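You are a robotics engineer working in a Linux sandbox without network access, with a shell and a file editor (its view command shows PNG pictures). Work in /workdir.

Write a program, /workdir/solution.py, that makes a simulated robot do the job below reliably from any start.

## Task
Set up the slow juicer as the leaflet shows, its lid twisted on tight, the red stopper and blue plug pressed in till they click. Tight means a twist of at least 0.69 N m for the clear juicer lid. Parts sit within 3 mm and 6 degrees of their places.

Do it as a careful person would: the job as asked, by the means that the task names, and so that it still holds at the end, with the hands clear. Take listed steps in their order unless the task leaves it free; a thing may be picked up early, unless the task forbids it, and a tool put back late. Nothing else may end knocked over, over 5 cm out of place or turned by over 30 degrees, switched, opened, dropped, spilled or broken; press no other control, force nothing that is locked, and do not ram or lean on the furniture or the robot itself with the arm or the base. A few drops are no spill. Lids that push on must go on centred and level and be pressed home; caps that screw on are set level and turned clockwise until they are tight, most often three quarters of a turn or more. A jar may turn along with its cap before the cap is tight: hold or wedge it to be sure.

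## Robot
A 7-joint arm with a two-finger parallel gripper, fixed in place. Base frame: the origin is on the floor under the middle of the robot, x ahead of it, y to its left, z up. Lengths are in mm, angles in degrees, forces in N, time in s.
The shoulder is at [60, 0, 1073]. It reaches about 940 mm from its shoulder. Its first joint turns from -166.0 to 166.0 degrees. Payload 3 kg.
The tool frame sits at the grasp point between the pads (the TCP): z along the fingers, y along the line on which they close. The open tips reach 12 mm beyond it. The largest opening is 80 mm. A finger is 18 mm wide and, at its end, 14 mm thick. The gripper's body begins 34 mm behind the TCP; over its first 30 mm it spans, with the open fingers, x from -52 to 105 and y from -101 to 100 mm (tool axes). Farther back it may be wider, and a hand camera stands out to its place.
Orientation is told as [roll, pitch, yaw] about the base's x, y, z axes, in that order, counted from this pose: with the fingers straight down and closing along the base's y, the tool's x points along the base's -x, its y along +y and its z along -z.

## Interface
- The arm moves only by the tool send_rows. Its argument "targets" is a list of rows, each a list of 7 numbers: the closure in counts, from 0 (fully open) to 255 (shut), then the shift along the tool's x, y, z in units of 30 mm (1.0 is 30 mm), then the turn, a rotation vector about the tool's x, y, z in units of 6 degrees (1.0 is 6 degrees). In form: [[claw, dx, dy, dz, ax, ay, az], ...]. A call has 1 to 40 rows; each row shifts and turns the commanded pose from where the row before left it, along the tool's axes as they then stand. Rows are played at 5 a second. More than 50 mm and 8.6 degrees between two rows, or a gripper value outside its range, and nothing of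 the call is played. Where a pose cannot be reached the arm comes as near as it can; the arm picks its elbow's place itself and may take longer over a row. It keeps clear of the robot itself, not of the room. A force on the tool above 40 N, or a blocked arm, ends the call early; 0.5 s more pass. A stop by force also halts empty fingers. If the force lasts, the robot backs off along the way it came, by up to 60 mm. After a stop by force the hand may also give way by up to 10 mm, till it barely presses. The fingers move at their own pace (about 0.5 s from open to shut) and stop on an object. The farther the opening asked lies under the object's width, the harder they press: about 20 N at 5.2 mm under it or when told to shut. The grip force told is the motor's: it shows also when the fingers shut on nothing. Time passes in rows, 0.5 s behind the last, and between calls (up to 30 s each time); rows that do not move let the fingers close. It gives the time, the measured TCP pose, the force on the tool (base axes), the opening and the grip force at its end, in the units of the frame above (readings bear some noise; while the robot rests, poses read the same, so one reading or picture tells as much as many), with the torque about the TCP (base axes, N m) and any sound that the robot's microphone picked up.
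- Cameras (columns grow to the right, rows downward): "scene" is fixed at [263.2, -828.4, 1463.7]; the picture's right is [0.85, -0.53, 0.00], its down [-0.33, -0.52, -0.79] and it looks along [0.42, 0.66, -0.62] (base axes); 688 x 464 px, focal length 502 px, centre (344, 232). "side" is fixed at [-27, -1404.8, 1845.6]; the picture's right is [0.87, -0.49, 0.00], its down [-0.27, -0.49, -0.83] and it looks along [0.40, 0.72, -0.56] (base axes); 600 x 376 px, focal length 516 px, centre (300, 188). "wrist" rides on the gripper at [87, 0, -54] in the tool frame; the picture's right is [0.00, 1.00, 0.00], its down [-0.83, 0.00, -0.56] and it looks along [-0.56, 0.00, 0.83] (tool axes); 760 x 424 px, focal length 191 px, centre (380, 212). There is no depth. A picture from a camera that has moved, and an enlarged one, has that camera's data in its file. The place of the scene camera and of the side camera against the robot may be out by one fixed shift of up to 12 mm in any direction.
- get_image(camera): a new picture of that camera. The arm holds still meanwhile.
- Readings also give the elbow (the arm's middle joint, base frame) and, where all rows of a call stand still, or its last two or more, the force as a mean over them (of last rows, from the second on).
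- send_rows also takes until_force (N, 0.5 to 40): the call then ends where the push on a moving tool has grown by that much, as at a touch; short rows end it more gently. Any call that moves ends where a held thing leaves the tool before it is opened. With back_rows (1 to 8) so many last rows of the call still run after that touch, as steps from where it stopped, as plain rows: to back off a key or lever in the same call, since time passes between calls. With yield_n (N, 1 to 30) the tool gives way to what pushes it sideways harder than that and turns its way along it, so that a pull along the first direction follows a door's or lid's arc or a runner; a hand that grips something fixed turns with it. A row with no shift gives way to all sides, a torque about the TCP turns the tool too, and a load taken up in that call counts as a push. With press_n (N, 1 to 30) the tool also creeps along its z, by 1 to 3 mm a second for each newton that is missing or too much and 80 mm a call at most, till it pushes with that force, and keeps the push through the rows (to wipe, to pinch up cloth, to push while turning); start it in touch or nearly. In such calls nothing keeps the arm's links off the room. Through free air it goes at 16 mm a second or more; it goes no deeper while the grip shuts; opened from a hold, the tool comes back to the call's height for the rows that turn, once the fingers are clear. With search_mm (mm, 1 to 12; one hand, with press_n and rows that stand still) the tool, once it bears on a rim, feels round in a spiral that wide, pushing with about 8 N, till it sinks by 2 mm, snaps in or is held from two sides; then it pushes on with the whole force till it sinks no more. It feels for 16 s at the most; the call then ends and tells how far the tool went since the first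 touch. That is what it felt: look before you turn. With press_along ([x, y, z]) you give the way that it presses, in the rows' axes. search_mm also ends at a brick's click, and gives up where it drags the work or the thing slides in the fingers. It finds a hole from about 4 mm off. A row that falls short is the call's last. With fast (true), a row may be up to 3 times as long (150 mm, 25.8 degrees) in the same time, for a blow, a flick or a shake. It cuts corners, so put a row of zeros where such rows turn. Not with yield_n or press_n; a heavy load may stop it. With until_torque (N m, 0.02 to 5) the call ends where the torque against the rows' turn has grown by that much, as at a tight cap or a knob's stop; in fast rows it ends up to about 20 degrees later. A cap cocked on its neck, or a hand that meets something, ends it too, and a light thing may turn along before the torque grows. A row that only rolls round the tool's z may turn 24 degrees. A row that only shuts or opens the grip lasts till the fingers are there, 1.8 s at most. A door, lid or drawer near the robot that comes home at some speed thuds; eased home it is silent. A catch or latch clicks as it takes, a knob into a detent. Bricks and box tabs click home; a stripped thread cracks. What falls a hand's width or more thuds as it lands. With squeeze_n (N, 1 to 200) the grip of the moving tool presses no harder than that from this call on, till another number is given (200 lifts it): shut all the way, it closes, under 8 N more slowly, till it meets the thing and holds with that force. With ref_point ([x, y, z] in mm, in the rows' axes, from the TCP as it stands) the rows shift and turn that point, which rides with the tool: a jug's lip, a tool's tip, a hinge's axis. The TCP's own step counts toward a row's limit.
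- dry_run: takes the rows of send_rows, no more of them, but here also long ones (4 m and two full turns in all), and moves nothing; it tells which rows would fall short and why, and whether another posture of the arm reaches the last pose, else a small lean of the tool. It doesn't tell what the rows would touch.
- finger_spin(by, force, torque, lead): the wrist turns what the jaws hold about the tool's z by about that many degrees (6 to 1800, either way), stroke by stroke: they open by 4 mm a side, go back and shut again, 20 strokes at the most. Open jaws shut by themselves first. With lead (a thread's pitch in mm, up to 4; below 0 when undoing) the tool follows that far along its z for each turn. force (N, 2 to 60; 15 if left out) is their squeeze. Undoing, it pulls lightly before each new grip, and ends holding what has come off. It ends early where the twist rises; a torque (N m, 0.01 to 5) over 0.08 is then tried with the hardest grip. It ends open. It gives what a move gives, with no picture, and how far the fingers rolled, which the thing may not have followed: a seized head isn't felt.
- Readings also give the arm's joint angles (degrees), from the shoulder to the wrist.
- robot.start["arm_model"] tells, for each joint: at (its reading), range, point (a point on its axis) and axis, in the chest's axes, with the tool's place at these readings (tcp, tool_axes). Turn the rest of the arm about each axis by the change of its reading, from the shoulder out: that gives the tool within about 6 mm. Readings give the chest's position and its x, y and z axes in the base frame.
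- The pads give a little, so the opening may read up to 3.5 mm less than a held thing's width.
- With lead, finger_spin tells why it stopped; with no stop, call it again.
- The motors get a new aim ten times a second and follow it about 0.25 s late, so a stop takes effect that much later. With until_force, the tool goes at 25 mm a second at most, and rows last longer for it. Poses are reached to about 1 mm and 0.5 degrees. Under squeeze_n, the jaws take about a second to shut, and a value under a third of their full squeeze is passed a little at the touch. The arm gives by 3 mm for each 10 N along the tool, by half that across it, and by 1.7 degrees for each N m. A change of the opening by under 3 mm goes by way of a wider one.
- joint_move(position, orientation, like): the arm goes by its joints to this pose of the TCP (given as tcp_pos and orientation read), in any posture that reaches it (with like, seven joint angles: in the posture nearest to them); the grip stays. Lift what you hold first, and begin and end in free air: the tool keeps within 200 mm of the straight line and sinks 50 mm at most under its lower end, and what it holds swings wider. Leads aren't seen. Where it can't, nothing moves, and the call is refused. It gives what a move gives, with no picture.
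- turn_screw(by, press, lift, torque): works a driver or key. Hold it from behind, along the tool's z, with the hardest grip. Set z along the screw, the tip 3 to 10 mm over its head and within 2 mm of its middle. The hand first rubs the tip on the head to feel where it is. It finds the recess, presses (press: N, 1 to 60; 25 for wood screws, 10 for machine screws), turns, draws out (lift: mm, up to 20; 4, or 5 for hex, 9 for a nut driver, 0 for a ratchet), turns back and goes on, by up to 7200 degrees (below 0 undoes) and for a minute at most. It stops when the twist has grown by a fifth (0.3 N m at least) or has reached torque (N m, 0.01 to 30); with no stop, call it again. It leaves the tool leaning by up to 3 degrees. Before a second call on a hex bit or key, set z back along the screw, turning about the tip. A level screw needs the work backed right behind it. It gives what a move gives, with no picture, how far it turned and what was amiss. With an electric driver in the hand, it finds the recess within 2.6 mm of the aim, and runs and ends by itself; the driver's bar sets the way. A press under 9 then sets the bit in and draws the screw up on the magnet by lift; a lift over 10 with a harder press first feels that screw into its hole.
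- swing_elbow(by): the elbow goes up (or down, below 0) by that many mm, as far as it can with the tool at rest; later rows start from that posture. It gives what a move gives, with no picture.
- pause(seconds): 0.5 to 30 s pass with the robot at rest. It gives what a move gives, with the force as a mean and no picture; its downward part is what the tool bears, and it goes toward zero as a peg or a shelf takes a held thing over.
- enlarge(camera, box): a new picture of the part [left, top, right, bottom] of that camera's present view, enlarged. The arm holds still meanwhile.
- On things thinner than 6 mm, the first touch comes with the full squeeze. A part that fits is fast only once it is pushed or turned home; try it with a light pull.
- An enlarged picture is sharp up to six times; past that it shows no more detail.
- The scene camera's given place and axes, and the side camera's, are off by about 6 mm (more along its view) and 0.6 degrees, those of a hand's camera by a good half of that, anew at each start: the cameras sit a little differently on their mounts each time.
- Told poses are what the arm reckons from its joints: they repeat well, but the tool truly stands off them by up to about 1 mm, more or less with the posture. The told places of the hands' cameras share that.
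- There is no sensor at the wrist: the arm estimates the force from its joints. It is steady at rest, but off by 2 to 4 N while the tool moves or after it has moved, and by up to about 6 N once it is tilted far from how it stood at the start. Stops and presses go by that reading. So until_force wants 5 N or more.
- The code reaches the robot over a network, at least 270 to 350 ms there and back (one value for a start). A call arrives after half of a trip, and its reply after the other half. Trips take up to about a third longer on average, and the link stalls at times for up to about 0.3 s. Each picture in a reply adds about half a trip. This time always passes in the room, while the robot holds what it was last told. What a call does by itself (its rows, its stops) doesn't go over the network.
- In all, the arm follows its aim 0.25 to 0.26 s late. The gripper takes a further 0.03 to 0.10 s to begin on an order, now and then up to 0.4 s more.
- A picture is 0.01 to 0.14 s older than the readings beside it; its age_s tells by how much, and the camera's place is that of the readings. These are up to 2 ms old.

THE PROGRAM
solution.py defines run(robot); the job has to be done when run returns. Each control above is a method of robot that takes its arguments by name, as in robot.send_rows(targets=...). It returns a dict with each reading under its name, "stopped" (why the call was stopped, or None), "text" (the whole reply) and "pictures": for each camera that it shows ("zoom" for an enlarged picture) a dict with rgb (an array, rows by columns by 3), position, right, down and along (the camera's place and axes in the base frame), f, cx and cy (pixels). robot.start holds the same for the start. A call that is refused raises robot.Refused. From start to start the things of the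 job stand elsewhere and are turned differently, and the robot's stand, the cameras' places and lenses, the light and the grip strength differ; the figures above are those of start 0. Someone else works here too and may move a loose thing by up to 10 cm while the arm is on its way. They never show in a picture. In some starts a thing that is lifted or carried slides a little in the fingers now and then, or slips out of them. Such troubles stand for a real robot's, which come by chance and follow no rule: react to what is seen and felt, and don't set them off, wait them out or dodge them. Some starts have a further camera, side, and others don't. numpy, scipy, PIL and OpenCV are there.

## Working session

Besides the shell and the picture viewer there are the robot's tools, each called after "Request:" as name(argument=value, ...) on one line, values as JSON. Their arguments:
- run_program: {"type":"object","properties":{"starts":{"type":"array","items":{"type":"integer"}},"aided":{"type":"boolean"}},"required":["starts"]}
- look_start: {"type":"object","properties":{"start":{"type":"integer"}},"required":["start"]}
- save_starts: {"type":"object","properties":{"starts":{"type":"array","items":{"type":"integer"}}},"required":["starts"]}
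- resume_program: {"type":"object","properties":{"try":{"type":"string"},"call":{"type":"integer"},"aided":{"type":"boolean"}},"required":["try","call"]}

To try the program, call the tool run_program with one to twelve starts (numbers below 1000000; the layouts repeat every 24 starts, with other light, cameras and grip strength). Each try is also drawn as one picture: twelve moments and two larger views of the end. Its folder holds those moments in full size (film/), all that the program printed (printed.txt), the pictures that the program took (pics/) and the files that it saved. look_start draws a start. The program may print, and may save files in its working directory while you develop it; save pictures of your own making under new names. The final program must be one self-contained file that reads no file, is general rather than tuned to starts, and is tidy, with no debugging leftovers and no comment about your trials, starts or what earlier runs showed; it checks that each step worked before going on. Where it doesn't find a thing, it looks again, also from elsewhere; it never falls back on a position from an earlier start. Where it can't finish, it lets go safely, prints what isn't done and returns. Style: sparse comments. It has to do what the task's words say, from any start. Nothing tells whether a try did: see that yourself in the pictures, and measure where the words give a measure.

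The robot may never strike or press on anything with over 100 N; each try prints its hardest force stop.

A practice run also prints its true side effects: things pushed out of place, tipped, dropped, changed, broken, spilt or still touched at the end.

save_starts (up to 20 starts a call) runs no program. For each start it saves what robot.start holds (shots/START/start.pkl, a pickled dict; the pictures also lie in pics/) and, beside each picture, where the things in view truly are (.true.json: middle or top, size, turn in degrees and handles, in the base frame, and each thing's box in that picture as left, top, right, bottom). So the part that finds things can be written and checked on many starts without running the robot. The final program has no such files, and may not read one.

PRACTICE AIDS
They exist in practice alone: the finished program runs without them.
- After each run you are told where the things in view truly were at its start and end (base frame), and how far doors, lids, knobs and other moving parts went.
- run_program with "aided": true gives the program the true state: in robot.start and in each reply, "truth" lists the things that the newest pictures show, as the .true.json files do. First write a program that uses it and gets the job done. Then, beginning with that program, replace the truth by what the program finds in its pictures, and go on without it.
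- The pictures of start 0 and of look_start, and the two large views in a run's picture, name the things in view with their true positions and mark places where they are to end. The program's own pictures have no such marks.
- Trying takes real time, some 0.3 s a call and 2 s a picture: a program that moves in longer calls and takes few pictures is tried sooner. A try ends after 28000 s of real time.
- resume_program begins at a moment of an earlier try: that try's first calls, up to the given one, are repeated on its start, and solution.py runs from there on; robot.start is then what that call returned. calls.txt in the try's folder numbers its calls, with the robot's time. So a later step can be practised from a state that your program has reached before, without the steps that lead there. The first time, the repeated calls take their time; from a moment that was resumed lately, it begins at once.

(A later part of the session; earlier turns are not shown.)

```bash
cd /workdir && ls && cat dev/x1.py && wc -l dev/*.py
```

```text
dev
pics
runs
shots
solution.py
start0
survey.py
t1.py
def run(robot):
    job=dbg_resume(robot,'020_start6',int(open('/workdir/dev/look.txt').read())); arm=job.arm
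    job.bench.parts['drum']=seat_of(job.bench,'drum'); job.loose.remove('drum')
    dbg(arm.reply['joint angles'])
    job.overlook(0); dbg(arm.reply['joint angles'])
    dbg(job.work_on('stopper'))
    85 dev/a_geom.py
  1766 dev/all.py
   221 dev/b_shape.py
     7 dev/c.py
    70 dev/c_models.py
    18 dev/calib0.py
   131 dev/d_view.py
    16 dev/e1.py
    21 dev/e2.py
    28 dev/e3.py
   291 dev/e_fit.py
     9 dev/ed.py
   145 dev/f_arm.py
   319 dev/g_plan.py
   515 dev/h_job.py
    53 dev/lib0.py
     9 dev/m.py
    11 dev/mont.py
    10 dev/rl.py
    34 dev/s.py
    12 dev/t10.py
    15 dev/t11.py
    18 dev/t12.py
    16 dev/t13.py
    27 dev/t14.py
    18 dev/t15.py
     6 dev/t16.py
    10 dev/t17.py
    11 dev/t18.py
    23 dev/t19.py
    10 dev/t2.py
    21 dev/t20.py
    17 dev/t21.py
    22 dev/t22.py
    13 dev/t23.py
    17 dev/t24.py
     6 dev/t25.py
    19 dev/t26.py
    33 dev/t3.py
    31 dev/t4.py
    49 dev/t5.py
    38 dev/t6.py
    11 dev/t7.py
     5 dev/t8.py
     8 dev/t9.py
     6 dev/x1.py
    18 dev/x2.py
     5 dev/x3.py
    37 dev/z_debug.py
  4281 total
```

```bash
cd /workdir && cat dev/f_arm.py dev/g_plan.py
```

```text
# ---------------------------------------------------------------- the arm

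DOWN = frame(np.diag([-1.0, 1.0, -1.0]))
MOUNT = frame(np.array([[0, 1, 0], [-0.8272, 0, -0.5619], [-0.5619, 0, 0.8272]]).T, (87, 0, -53))
SHOULDER = np.array([60.0, 0.0, 1073.0])
UPPER_ARM, FOREARM, WRIST_OFFSET, WRIST_TO_TCP = 326.6, 392.8, 88.0, 207.0


def posture(tools):
    """Stretch (mm), the three wrist angles, and wrist and elbow places for tool poses, with the elbow up."""
    z = tools[..., :3, 2]
    hub = tools[..., :3, 3] - WRIST_TO_TCP * z - SHOULDER
    forearm = unit(hub * [1, 1, 0])
    level = np.cross(EZ, forearm)
    for _ in range(8):
        hinge, along = unit(np.cross(forearm, z)), (forearm * z).sum(-1, keepdims=True)
        side = np.where(((hinge * level).sum(-1, keepdims=True) < -0.3) & (along > 0.87), -1, 1)
        link = side * unit(forearm - along * z)
        wrist = hub - WRIST_OFFSET * link
        stretch, out = norm(wrist), unit(wrist * [1, 1, 0])
        cos = (stretch ** 2 + FOREARM ** 2 - UPPER_ARM ** 2) / (2 * stretch * FOREARM)
        pitch = (np.arcsin(wrist[..., 2] / stretch) - np.arccos(np.clip(cos, -1, 1)))[..., None]
        forearm = unit(forearm + out * np.cos(pitch - 0.2116) + EZ * np.sin(pitch - 0.2116))
    hinge, level = side * unit(np.cross(forearm, z)), np.cross(EZ, out)
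    roll = np.degrees(np.arctan2((np.cross(level, hinge) * forearm).sum(-1), (level * hinge).sum(-1)))
    bend = side[..., 0] * np.degrees(np.arccos(np.clip((forearm * z).sum(-1), -1, 1)))
    spin = np.degrees(np.arctan2((link * tools[..., :3, 1]).sum(-1), -(link * tools[..., :3, 0]).sum(-1)))
    elbow = wrist - FOREARM * (out * np.cos(pitch) + EZ * np.sin(pitch))
    return stretch, roll, bend, wrap(spin + 45) - 45, wrist + SHOULDER, elbow + SHOULDER


def strain(tools):
    """0 for an easy posture, 1 at the limit of what the arm does well."""
    stretch, roll, bend, spin, _, _ = posture(tools)
    return np.max([(stretch - 660) / 56, (330 - stretch) / 80, (np.abs(roll) - 60) / 50,
                   np.maximum((40 - bend) / 55, 0) ** 0.6, (np.abs(spin + 45) - 120) / 34], axis=0)


def aimed(position, yaw, lean=(0, 0)):
    """A tool pose: fingers down, turned by yaw, then their tips swung toward lean (x, y in degrees)."""
    tip = Rotation.from_rotvec(np.radians([lean[1], -lean[0], 0])).as_matrix()
    return frame(tip @ (turn(EZ, yaw) @ DOWN)[:3, :3], position)


def attitude(tool):
    """Yaw, counted on the side that the wrist can turn through, and lean of a tool pose."""
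    z = tool[:3, 2]
    upright = swing(z, -EZ) @ tool
    outward = heading(tool[:3, 3] - SHOULDER)
    _, roll, _, spin, _, _ = posture(tool)
    near = outward - spin - roll * 0.85
    return near + wrap(heading(-upright[:3, 0]) - near), unit(z[:2]) * angle(z, -EZ)


def between(a, b, step=40.0, degrees=8.0):
    """Poses along the straight way from a to b, without a."""
    (yaw_a, lean_a), (yaw_b, lean_b) = attitude(a), attitude(b)
    if turn_between(a, b) < 20:
        yaw_b = yaw_a + wrap(yaw_b - yaw_a)
    yawed, leaned = abs(yaw_b - yaw_a), norm(lean_b - lean_a)
    skew = np.sin(np.radians(max(norm(lean_a), norm(lean_b))))
    swept = np.sqrt(yawed ** 2 + leaned ** 2 + 2 * skew * yawed * leaned)
    count = int(max(1, np.ceil(norm(b[:3, 3] - a[:3, 3]) / step), np.ceil(swept / degrees)))
    return [aimed(a[:3, 3] + s * (b[:3, 3] - a[:3, 3]), yaw_a + s * (yaw_b - yaw_a), lean_a + s * (lean_b - lean_a))
            for s in np.arange(1, count + 1) / count]


class Arm:
    def __init__(self, robot):
        self.robot, self.claw, self.mount, self.heard = robot, 0.0, MOUNT, ""
        self.note(robot.start)

    def note(self, reply):
        """Takes over the readings of a reply; False if something stopped the call."""
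        self.reply = reply
        dbg_reply(self, reply)  #D
        self.tool = frame(Rotation.from_euler("xyz", reply["orientation"], degrees=True).as_matrix(),
                          reply["tcp_pos"]) @ DOWN
        self.force, self.width = np.array(reply["ft_force"]), reply["grip_width"]
        self.heard += str(reply.get("heard") or "")
        return not reply["stopped"]

    def play(self, steps, **options):
        """Plays steps (shift in mm and turn in degrees, tool axes) on from the commanded pose."""
        rows = [[self.claw, *map(float, np.divide(step, [30, 30, 30, 6, 6, 6]))] for step in steps]
        return self.note(self.robot.send_rows(targets=rows, **options))

    def follow(self, poses, **options):
        for first in range(0, len(poses), 40):
            steps = [inv(a) @ b for a, b in zip([self.tool, *poses[first:]], poses[first:first + 40])]
            if not self.play([[*s[:3, 3], *Rotation.from_matrix(s[:3, :3]).as_rotvec(degrees=True)] for s in steps],
                             **options):
                return False
        return True

    def go(self, goal, step=40.0, **options):
        return self.follow(between(self.tool, goal, step, min(8.0, step)), **options)

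    def nudge(self, offset, count=1):
        """Shifts the commanded pose (base axes), whether or not the tool has kept up with it."""
        return self.play([[*offset @ self.tool[:3, :3] / count, 0, 0, 0]] * count)

    def feel(self, goal, step, force, slack):
        """Moves until a touch, and on with more force if that came early; gives the mm still to go."""
        for limit in (force, force + 4):
            self.go(goal, step, until_force=limit)
            left = norm(goal[:3, 3] - self.tool[:3, 3])
            if left < slack:
                break
        return left

    def straighten(self):
        """Brings the arm back to its elbow-up posture with the tool where it is."""
        _, roll, bend, spin, wrist, elbow = posture(self.tool)
        joints, outward = self.reply["joint angles"], heading(wrist - SHOULDER)
        if abs(joints[4] - roll) > 70 or abs(joints[0] - outward) > 25:
            pitch = 90 - angle(elbow - SHOULDER, (wrist - SHOULDER) * [1, 1, 0])
            like = [outward, pitch - 14.6, 0, joints[3], float(roll), float(bend), float(spin)]
            with contextlib.suppress(self.robot.Refused):
                self.note(self.robot.joint_move(position=self.reply["tcp_pos"], orientation=self.reply["orientation"],
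                                                like=like))
        if norm(self.reply["elbow"] - elbow) > 70:
            with contextlib.suppress(self.robot.Refused):
                self.note(self.robot.swing_elbow(by=float(max(elbow[2] - self.reply["elbow"][2], 10))))

    def set_claw(self, opening):
        self.claw = float(np.clip(255 * (1 - opening / 80), 0, 255))

    def grip(self, opening, **options):
        self.set_claw(opening)
        self.follow([self.tool], **options)

    def look(self, points=None):
        """A picture from the hand camera, enlarged on the points."""
        box = [141, 0, 619, 267]
        if points is not None:
            q = apply(inv(self.tool @ self.mount), points)
            pixels = np.clip([380, 212] + 191 * q[:, :2] / np.maximum(q[:, 2:], 10), 0, [760, 424])
            zoom = np.clip((np.array([760, 424]) / (np.ptp(pixels, axis=0) + 8)).min(), 1, 6)
            half = np.array([380, 212]) / zoom
            middle = np.clip((pixels.min(0) + pixels.max(0)) / 2, half, [760, 424] - half)
            box = [int(round(v)) for v in (*middle - half, *middle + half)]
        return View(self.robot.enlarge(camera="wrist", box=box)["pictures"]["zoom"], self.tool, self.mount)


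# ---------------------------------------------------------------- grips and clearance

class Part:
    """How a part is held and where it goes.

    It is gripped at a radius where it is width wide; each grip is a height on the part and how far that point lies
    ahead of the TCP. It sits at seat in the frame of its host and first meets that entry mm higher. Its fits
    score about usual.
    """

    def __init__(self, radius, width, grips, host, seat, entry, usual, clicks=False):
        self.radius, self.width, self.grips, self.usual = radius, width, grips, usual
        self.host, self.seat, self.entry, self.clicks = host, shift(*seat), entry, clicks


PARTS = {
    "juice beaker": Part(0, 57, ((47, 2), (47, 7)), "base", (-101, 0, 8), 4, 0.45),
    "pulp beaker": Part(0, 57, ((47, 2), (47, 7)), "base", (101, 0, 8), 4, 0.6),
    "sieve": Part(0, 59, ((24, 5), (24, 7.5), (24, 10)), "juice beaker", (0, 0, 40), 18, 0.65),
    "drum": Part(53, 4, ((44, 2), (50, 6.5)), "base", (0, 0, 80), 36, 0.47),
    "stopper": Part(0, 18, ((18, 5), (18, 7), (18, 9.5), (21, 7)), "drum", (-88, 0, 34), 8, 0.6, clicks=True),
    "plug": Part(0, 24, ((18, 5), (18, 7), (18, 9.5), (21, 7)), "drum", (86, 0, 34), 8, 0.6, clicks=True),
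    "seal": Part(0, 34, ((10, 6), (10, 8), (10, 10)), "base", (0, 0, 86), 50, 0.6),
    "wiper": Part(47.2, 5.3, ((59, 4.5), (59, 7.5)), "drum", (0, 0, 6), 50, 0.6),
    "strainer": Part(41.8, 3.8, ((71, 6.5), (71, 9)), "drum", (0, 0, 6), 64, 0.58),
    "auger": Part(0, 24, ((77, 2), (77, 7)), "base", (0, 0, 98), 64, 0.48),
    "lid": Part(0, 48, ((82, 2), (82, 7)), "drum", (0, 0, 48.3), 48, 0.4),
    "hopper": Part(43.9, 4, ((37, 6.5), (37, 9), (39, 9)), "lid", (0, 0, 82), 14, 0.52),
    "pusher": Part(0, 26, ((68, 2), (68, 7)), "hopper", (0, 0, -20), 62, 0.55),
    "brush": Part(0, 12, ((66, 2), (66, 6), (66, 9)), "base", (68, -54, 8), 26, 0.45),
}
SPINS = np.array([turn(EZ, a) for a in range(0, 360, 10)])


def hand_boxes(opening, shut=80):
    """Corners of the hand's boxes on its +y side: the finger on its way to shut, then body, camera and wrist."""
    y, inner = opening / 2, min(opening, shut) / 2
    return np.array([[(-9, inner, -7), (9, y + 14, 12)], [(-10, inner, -21), (10, y + 20, -7)],
                     [(-11, inner, -34), (11, y + 26, -21)], [(-24, 0, -60), (24, 101, -34)],
                     [(-32, 0, -130), (32, 103, -60)], [(73, 0, -85), (110, 17, -36)],
                     [(-54, 0, -100), (90, 17, -52)], [(-48, 0, -290), (48, 48, -130)]], float)


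def hand_shape(opening):
    return Shape(*(Block(None, low * [1, side, 1], high * [1, side, 1])
                   for low, high in hand_boxes(opening)[:4] for side in (-1, 1)), step=30)


def box_corners(box, poses):
    corners = np.array([(x, side * y, z) for x in box[:, 0] for y in box[:, 1] for z in box[:, 2] for side in (-1, 1)])
    return corners @ poses[:, :3, :3].transpose(0, 2, 1) + poses[:, None, :3, 3]


def near(points, spots, reach):
    low, high = spots.reshape(-1, 3).min(0) - reach, spots.reshape(-1, 3).max(0) + reach
    return points[((points > low) & (points < high)).all(1)]


def box_gaps(boxes, poses, points, reach=26):
    """For each pose and box, the distance to the nearest point, up to reach; the boxes are mirrored in y."""
    gaps, back = np.full((len(poses), len(boxes)), float(reach)), inv(poses).astype(np.float32)
    for k, box in enumerate(boxes.astype(np.float32)):
        close = near(points, box_corners(box, poses), reach).astype(np.float32)
        if len(close):
            local = back[:, :3, :3] @ close.T + back[:, :3, 3:]
            local[:, 1] = np.abs(local[:, 1])
            local -= np.clip(local, box[0, :, None], box[1, :, None])
            gaps[:, k] = np.minimum(np.sqrt(np.einsum("nip,nip->np", local, local).min(1)), reach)
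    return gaps


class Room:
    """The free space round the things on the bench, the named part left out."""

    def __init__(self, bench, name=None):
        self.bench = bench
        things = bench.things([name]) + [(LEAFLET, bench.leaflet)]
        points = np.vstack([apply(pose, shape.cloud) for shape, pose in things])
        cells = np.round(points / 3.5).astype(int) @ [1, 10 ** 3, 10 ** 6]
        self.points = points[np.unique(cells, return_index=True)[1]]

    def headroom(self, points):
        """Distance of points from the board, the table, and the leaflet with its stand."""
        x, y, z = np.moveaxis(self.bench.local(points), -1, 0)
        board = np.max([np.abs(x) - 420, np.abs(y + 60) - 170, z], axis=0)
        u, v, w = np.moveaxis(apply(inv(self.bench.leaflet), points), -1, 0)
        leaflet = np.max([np.abs(u) - 210, 0.5 * w - 0.866 * v, w - 260], axis=0) - 6
        return np.min([board, z + BOARD - TABLE, leaflet], axis=0)

    def gaps(self, tools, opening, shut=80):
        """Clearance of each of the hand's boxes, and of the arm behind it, for each tool pose."""
        boxes = hand_boxes(opening, shut)
        corners = np.stack([box_corners(box, tools) for box in boxes], 1)
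        hand = np.minimum(box_gaps(boxes, tools, self.points), self.headroom(corners).min(2))
        wrist, elbow = posture(tools)[4:]
        links = wrist[:, None] + np.array([0, 0.2, 0.4, 0.6])[:, None] * (elbow - wrist)[:, None]
        arm, points = self.headroom(links).min(1), near(self.points, links, 110)[::4]
        if len(points):
            arm = np.minimum(arm, norm(links[:, :, None] - points).min((1, 2)))
        return np.c_[hand, arm - 70]

    def spins(self, shape, goal, final):
        """The spins in which a part may stand at a goal: those of its symmetry, or all that leave it free."""
        if final or not shape.marks:
            return range(0, len(SPINS), shape.period // 10 or 1)
        close = near(self.points, goal[:3, 3], shape.size + 50)
        return [k for k, spin in enumerate(SPINS) if (shape.distance(apply(inv(goal @ spin), close)) > 12).all()]

    def cost(self, tools, width, opening, offsets):
        """The cost of working at each tool pose, passing through the offsets (base axes) from it."""
        path = np.repeat(tools[:, None], offsets.shape[1], 1)
        path[..., :3, 3] += offsets
        effort = strain(path).max(1)
        lean = np.degrees(np.arccos(np.clip(-tools[:, 2, 2], -1, 1)))
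        cost = np.where((effort < 1) & (lean < 84), 3 * effort ** 2 + 6 * effort ** 6 + (lean / 45) ** 2, np.inf)
        alive = np.flatnonzero(cost < np.inf)
        if len(alive):
            gaps = self.gaps(path[alive].reshape(-1, 4, 4), opening, width)
            gaps = gaps.reshape(len(alive), offsets.shape[1], -1).min(1)
            crowding = 2 * np.exp(-gaps / [2, 3, 3, 6, 8, 8, 8, 10, 15]).sum(1) + 6 * np.exp(-gaps[:, 3:] / 2).sum(1)
            cost[alive] += np.where((gaps > [0.6, 1, 1, 1, 1, 1.5, 1.5, 3, 5]).all(1), crowding, np.inf)
        return cost


def ways_in(tools):
    """Offsets that the hand passes when it comes along its fingers and leaves upward."""
    return np.stack([-back * tools[:, :3, 2] + up * EZ for back, up in ((0, 0), (22, 0), (45, 0), (0, 35), (45, 60))], 1)


class Hold:
    """A tool pose in a part's frame, the part's width between the fingers, and how poor a grip that is."""

    def __init__(self, pose, width, cost=0.0):
        self.pose, self.width, self.cost = pose, width, cost


@functools.cache
def holds(name):
    """The ways to hold a part, best first."""
    part, shape, found = PARTS[name], SHAPES[name], []
    for flip in (0, 180) if part.radius else (0,):
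        for lean in (0, 10, -10, 20, -20, 32, -32, 45, -45, 60, -60, 80, -80, 100, -100, 125, -125, 150, -150, 180):
            for height, depth in part.grips:
                pose = shift(0, part.radius, height) @ DOWN @ turn(EZ, flip) @ turn(EY, lean) @ shift(z=-depth)
                gaps = box_gaps(hand_boxes(part.width + 8), pose[None], shape.cloud)[0]
                end_on = name == "brush" and angle(apply(pose, MOUNT[:3, 3]) - height * EZ, EZ) < 30
                if gaps[0] > 0.4 and gaps[1:3].min() > 1 and gaps[3:].min() > 4:
                    found.append(Hold(pose, part.width,
                                      min(abs(lean) / 25, 3) + 0.3 * (depth - part.grips[0][1]) + 4 * end_on))
    for side, depth in ((90, 5), (-90, 5), (90, 8), (-90, 8)) if part.clicks else ():
        found.append(Hold(shift(*shape.middle) @ turn(EX, side) @ shift(z=-depth), shape.height, 4 + 0.3 * depth))
    return sorted(found, key=lambda hold: hold.cost)


class Move:
    """A part, a hold on it, the opening to come with, and the pose in which it is to be let go."""

    def __init__(self, cost=np.inf, name=None, hold=None, opening=80, goal=None, final=False):
        self.cost, self.name, self.hold, self.opening, self.goal, self.final = cost, name, hold, opening, goal, final

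    def plus(self, cost):
        return Move(self.cost + cost, self.name, self.hold, self.opening, self.goal, self.final)


def cheapest(*moves):
    return min(moves, key=lambda move: move.cost)


def seat_of(bench, name):
    part = PARTS[name]
    return (bench.base if part.host == "base" else bench.parts[part.host]) @ part.seat


def drop_costs(room, name, hold, goal, final):
    """The cost of letting a part go at the goal, for each spin of the hold about the part's axis."""
    part, drops = PARTS[name], goal @ SPINS @ hold.pose
    if final and part.clicks and apply(hold.pose, [(-9, 0, 12), (9, 0, 12)])[:, 2].min() < 8:
        return np.full(len(SPINS), np.inf)
    rise = np.tile([0, 0, part.entry * final + 15], (len(drops), 1, 1))
    return room.cost(drops, hold.width, hold.width + 8, np.concatenate([ways_in(drops), rise], 1))


def plan_move(bench, name, goals=None):
    """The best single move of a part to its seat, or else to one of the goals."""
    room, final, best = Room(bench, name), goals is None, Move()
    shape = SHAPES[name]
    goals = [(goal, room.spins(shape, goal, final)) for goal in ([seat_of(bench, name)] if final else goals)]
    for hold in holds(name):
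        if hold.cost > best.cost:
            break
        picks, openings = bench.parts[name] @ SPINS @ hold.pose, (min(hold.width + 18, 80), hold.width + 8)
        taking = hold.cost + np.array([room.cost(picks, hold.width, opening, ways_in(picks)) + 1.5 * k
                                       for k, opening in enumerate(openings)])
        if shape.marks:
            taking[:, box_gaps(hand_boxes(openings[0]), SPINS @ hold.pose, shape.marks.cloud).min(1) < 0.4] = np.inf
        for failed in bench.failed.get(name, ()):
            taking += 4 * (np.einsum("nij,ij->n", picks[:, :3, :3], failed[:3, :3]) > 2.85)
        for goal, spins in goals:
            if taking.min() >= best.cost:
                break
            leaving = drop_costs(room, name, hold, goal, final)
            for k in spins:
                total = taking + np.roll(leaving, -k)
                wide, spin = np.unravel_index(total.argmin(), total.shape)
                best = cheapest(best, Move(total[wide, spin], name, Hold(SPINS[spin] @ hold.pose, hold.width),
                                           openings[wide], goal @ SPINS[k], final))
    return best


def plan_drop(bench, name, hold, goals=None):
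    """The best way to let go of a part that is in the hand: at its seat, or else at one of the goals."""
    room, final, best = Room(bench, name), goals is None, Move()
    for goal in [seat_of(bench, name)] if final else goals:
        costs = drop_costs(room, name, hold, goal, final)
        for k in room.spins(SHAPES[name], goal, final):
            best = cheapest(best, Move(costs[k], name, hold, 80, goal @ SPINS[k], final))
    return best


def open_spots(bench, name):
    """Two roomy, level places where a part can be stood."""
    radius = SHAPES[name].core.radius
    spots = apply(bench.base, [(x, y, 0) for x in range(-500, 501, 20) for y in range(-220, 201, 20)])
    rim = spots[:, None] + ring(radius + 12, 12)
    level, reach = bench.ground(rim), norm((spots - SHOULDER)[:, :2])
    room = Room(bench, name)
    space = np.array([norm(room.points[::3, :2] - spot[:2]).min() for spot in spots]) - radius
    worth = np.minimum(space, 110) - 0.03 * norm(spots - bench.parts[name][:3, 3])
    worth -= 0.4 * np.maximum(np.abs(reach - 570) - 110, 0)
    worth[(np.ptp(level, axis=1) > 0) | (room.headroom(spots + 40 * EZ) < 30) | (space < 20)] = -np.inf
    first = worth.argmax()
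    second = np.where(norm(spots - spots[first]) > 120, worth, -np.inf).argmax()
    return [frame(bench.base[:3, :3], (*spots[k, :2], level[k, 0])) for k in (first, second) if np.isfinite(worth[k])]


def laid_down(name, spots):
    """Poses of a part lying on its side at the spots, its top pointing outward or sideways."""
    shape, poses = SHAPES[name], []
    for spot in spots:
        for way in (-80, 0, 80):
            pose = turn(EZ, heading(spot[:3, 3] - SHOULDER) + way) @ turn(EY, shape.lying) @ shift(*-shape.middle)
            poses.append(moved(pose, spot[:3, 3] - apply(pose, shape.hull)[:, 2].min() * EZ))
    return poses


def plan_aside(bench, name, movable, depth=2):
    """The first move toward standing a part in the open, if need be after turning it or clearing its neighbours."""
    spots = open_spots(bench, name)
    best = plan_move(bench, name, spots)
    if best.cost > 22 and bench.parts[name][2, 2] < 0.5:
        best = cheapest(best, plan_move(bench, name, laid_down(name, spots)).plus(12))
    for other in movable if depth and best.cost > 8 else ():
        apart = norm((bench.parts[other] - bench.parts[name])[:2, 3]) - SHAPES[other].core.radius
        if other != name and apart < 115 and SHAPES[other].height > 35:
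            rest = [n for n in movable if n != other]
            after = plan_aside(bench.changed({other: None}), name, rest, depth - 1).cost + 3
            if after < best.cost:
                best = cheapest(best, plan_aside(bench, other, [n for n in rest if n != name], 0).plus(after))
    return best


def plan_next(bench, name, loose):
    """The next move toward seating a part."""
    movable = [n for n in loose if n != "brush" and n in bench.parts]
    if name in ("juice beaker", "pulp beaker", "drum"):
        future = bench.changed({name: seat_of(bench, name)})
        for later in movable:
            if later != name and norm((bench.parts[later] - future.parts[name])[:2, 3]) < 170:
                then = plan_aside(future, later, [n for n in movable if n != name]).cost
                if then > 8:
                    now = plan_aside(bench, later, movable)
                    if now.cost + 3 < then:
                        return now
    best = plan_move(bench, name)
    if best.cost < 7:
        return best
    spots = open_spots(bench, name)
    ideal = plan_move(bench.changed({name: spots[0]}), name).cost if spots and name != "brush" else np.inf
    if best.cost > ideal + 5:
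        best = cheapest(best, plan_aside(bench, name, movable).plus(ideal + 4))
    return best


def within_reach(tool, least_bend=-15):
    """The pose, drawn toward or away from the shoulder until the arm holds it with ease."""
    for _ in range(40):
        stretch, _, bend, _, _, _ = posture(tool)
        if 280 < stretch < 706 and bend > least_bend:
            break
        tool = moved(tool, (-8 if stretch >= 706 else 8) * unit((tool[:3, 3] - SHOULDER) * [1, 1, 0]))
    return tool


def plan_route(start, goal, room, opening, load=None):
    """Poses that rise, cross above everything and sink to the goal; load is a held shape and its pose in the hand."""
    best, level = None, max(start[2, 3], goal[2, 3])
    for height in level + np.arange(0, 300, 25):
        a, b = (within_reach(moved(p, (height - p[2, 3]) * EZ)) if height > p[2, 3] else p for p in (start, goal))
        crossing, least_bend = np.array([a, *between(a, b)]), min(22, posture(a)[2], posture(b)[2]) - 2
        crossing[1:-1] = np.reshape([within_reach(p, least_bend) for p in crossing[1:-1]], (-1, 4, 4))
        gap = room.gaps(crossing, opening).min()
        if load:
            shape, pose = load
            low, high = shape.hull.min(0), shape.hull.max(0)
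            box = np.array([[low * [1, 0, 1], high]])
            carried = crossing @ pose
            gap = min(gap, box_gaps(box, carried, room.points).min(),
                      min(room.headroom(apply(p, shape.hull)).min() for p in carried))
        if best is None or gap > best[0] + 3:
            best = gap, crossing
        if gap > 25:
            break
    path = [start]
    for pose in [*best[1], goal]:
        if norm(pose[:3, 3] - path[-1][:3, 3]) > 0.01 or turn_between(pose, path[-1]) > 0.01:
            path += between(path[-1], pose, 45.0, 8.4)
    return path[1:]
```

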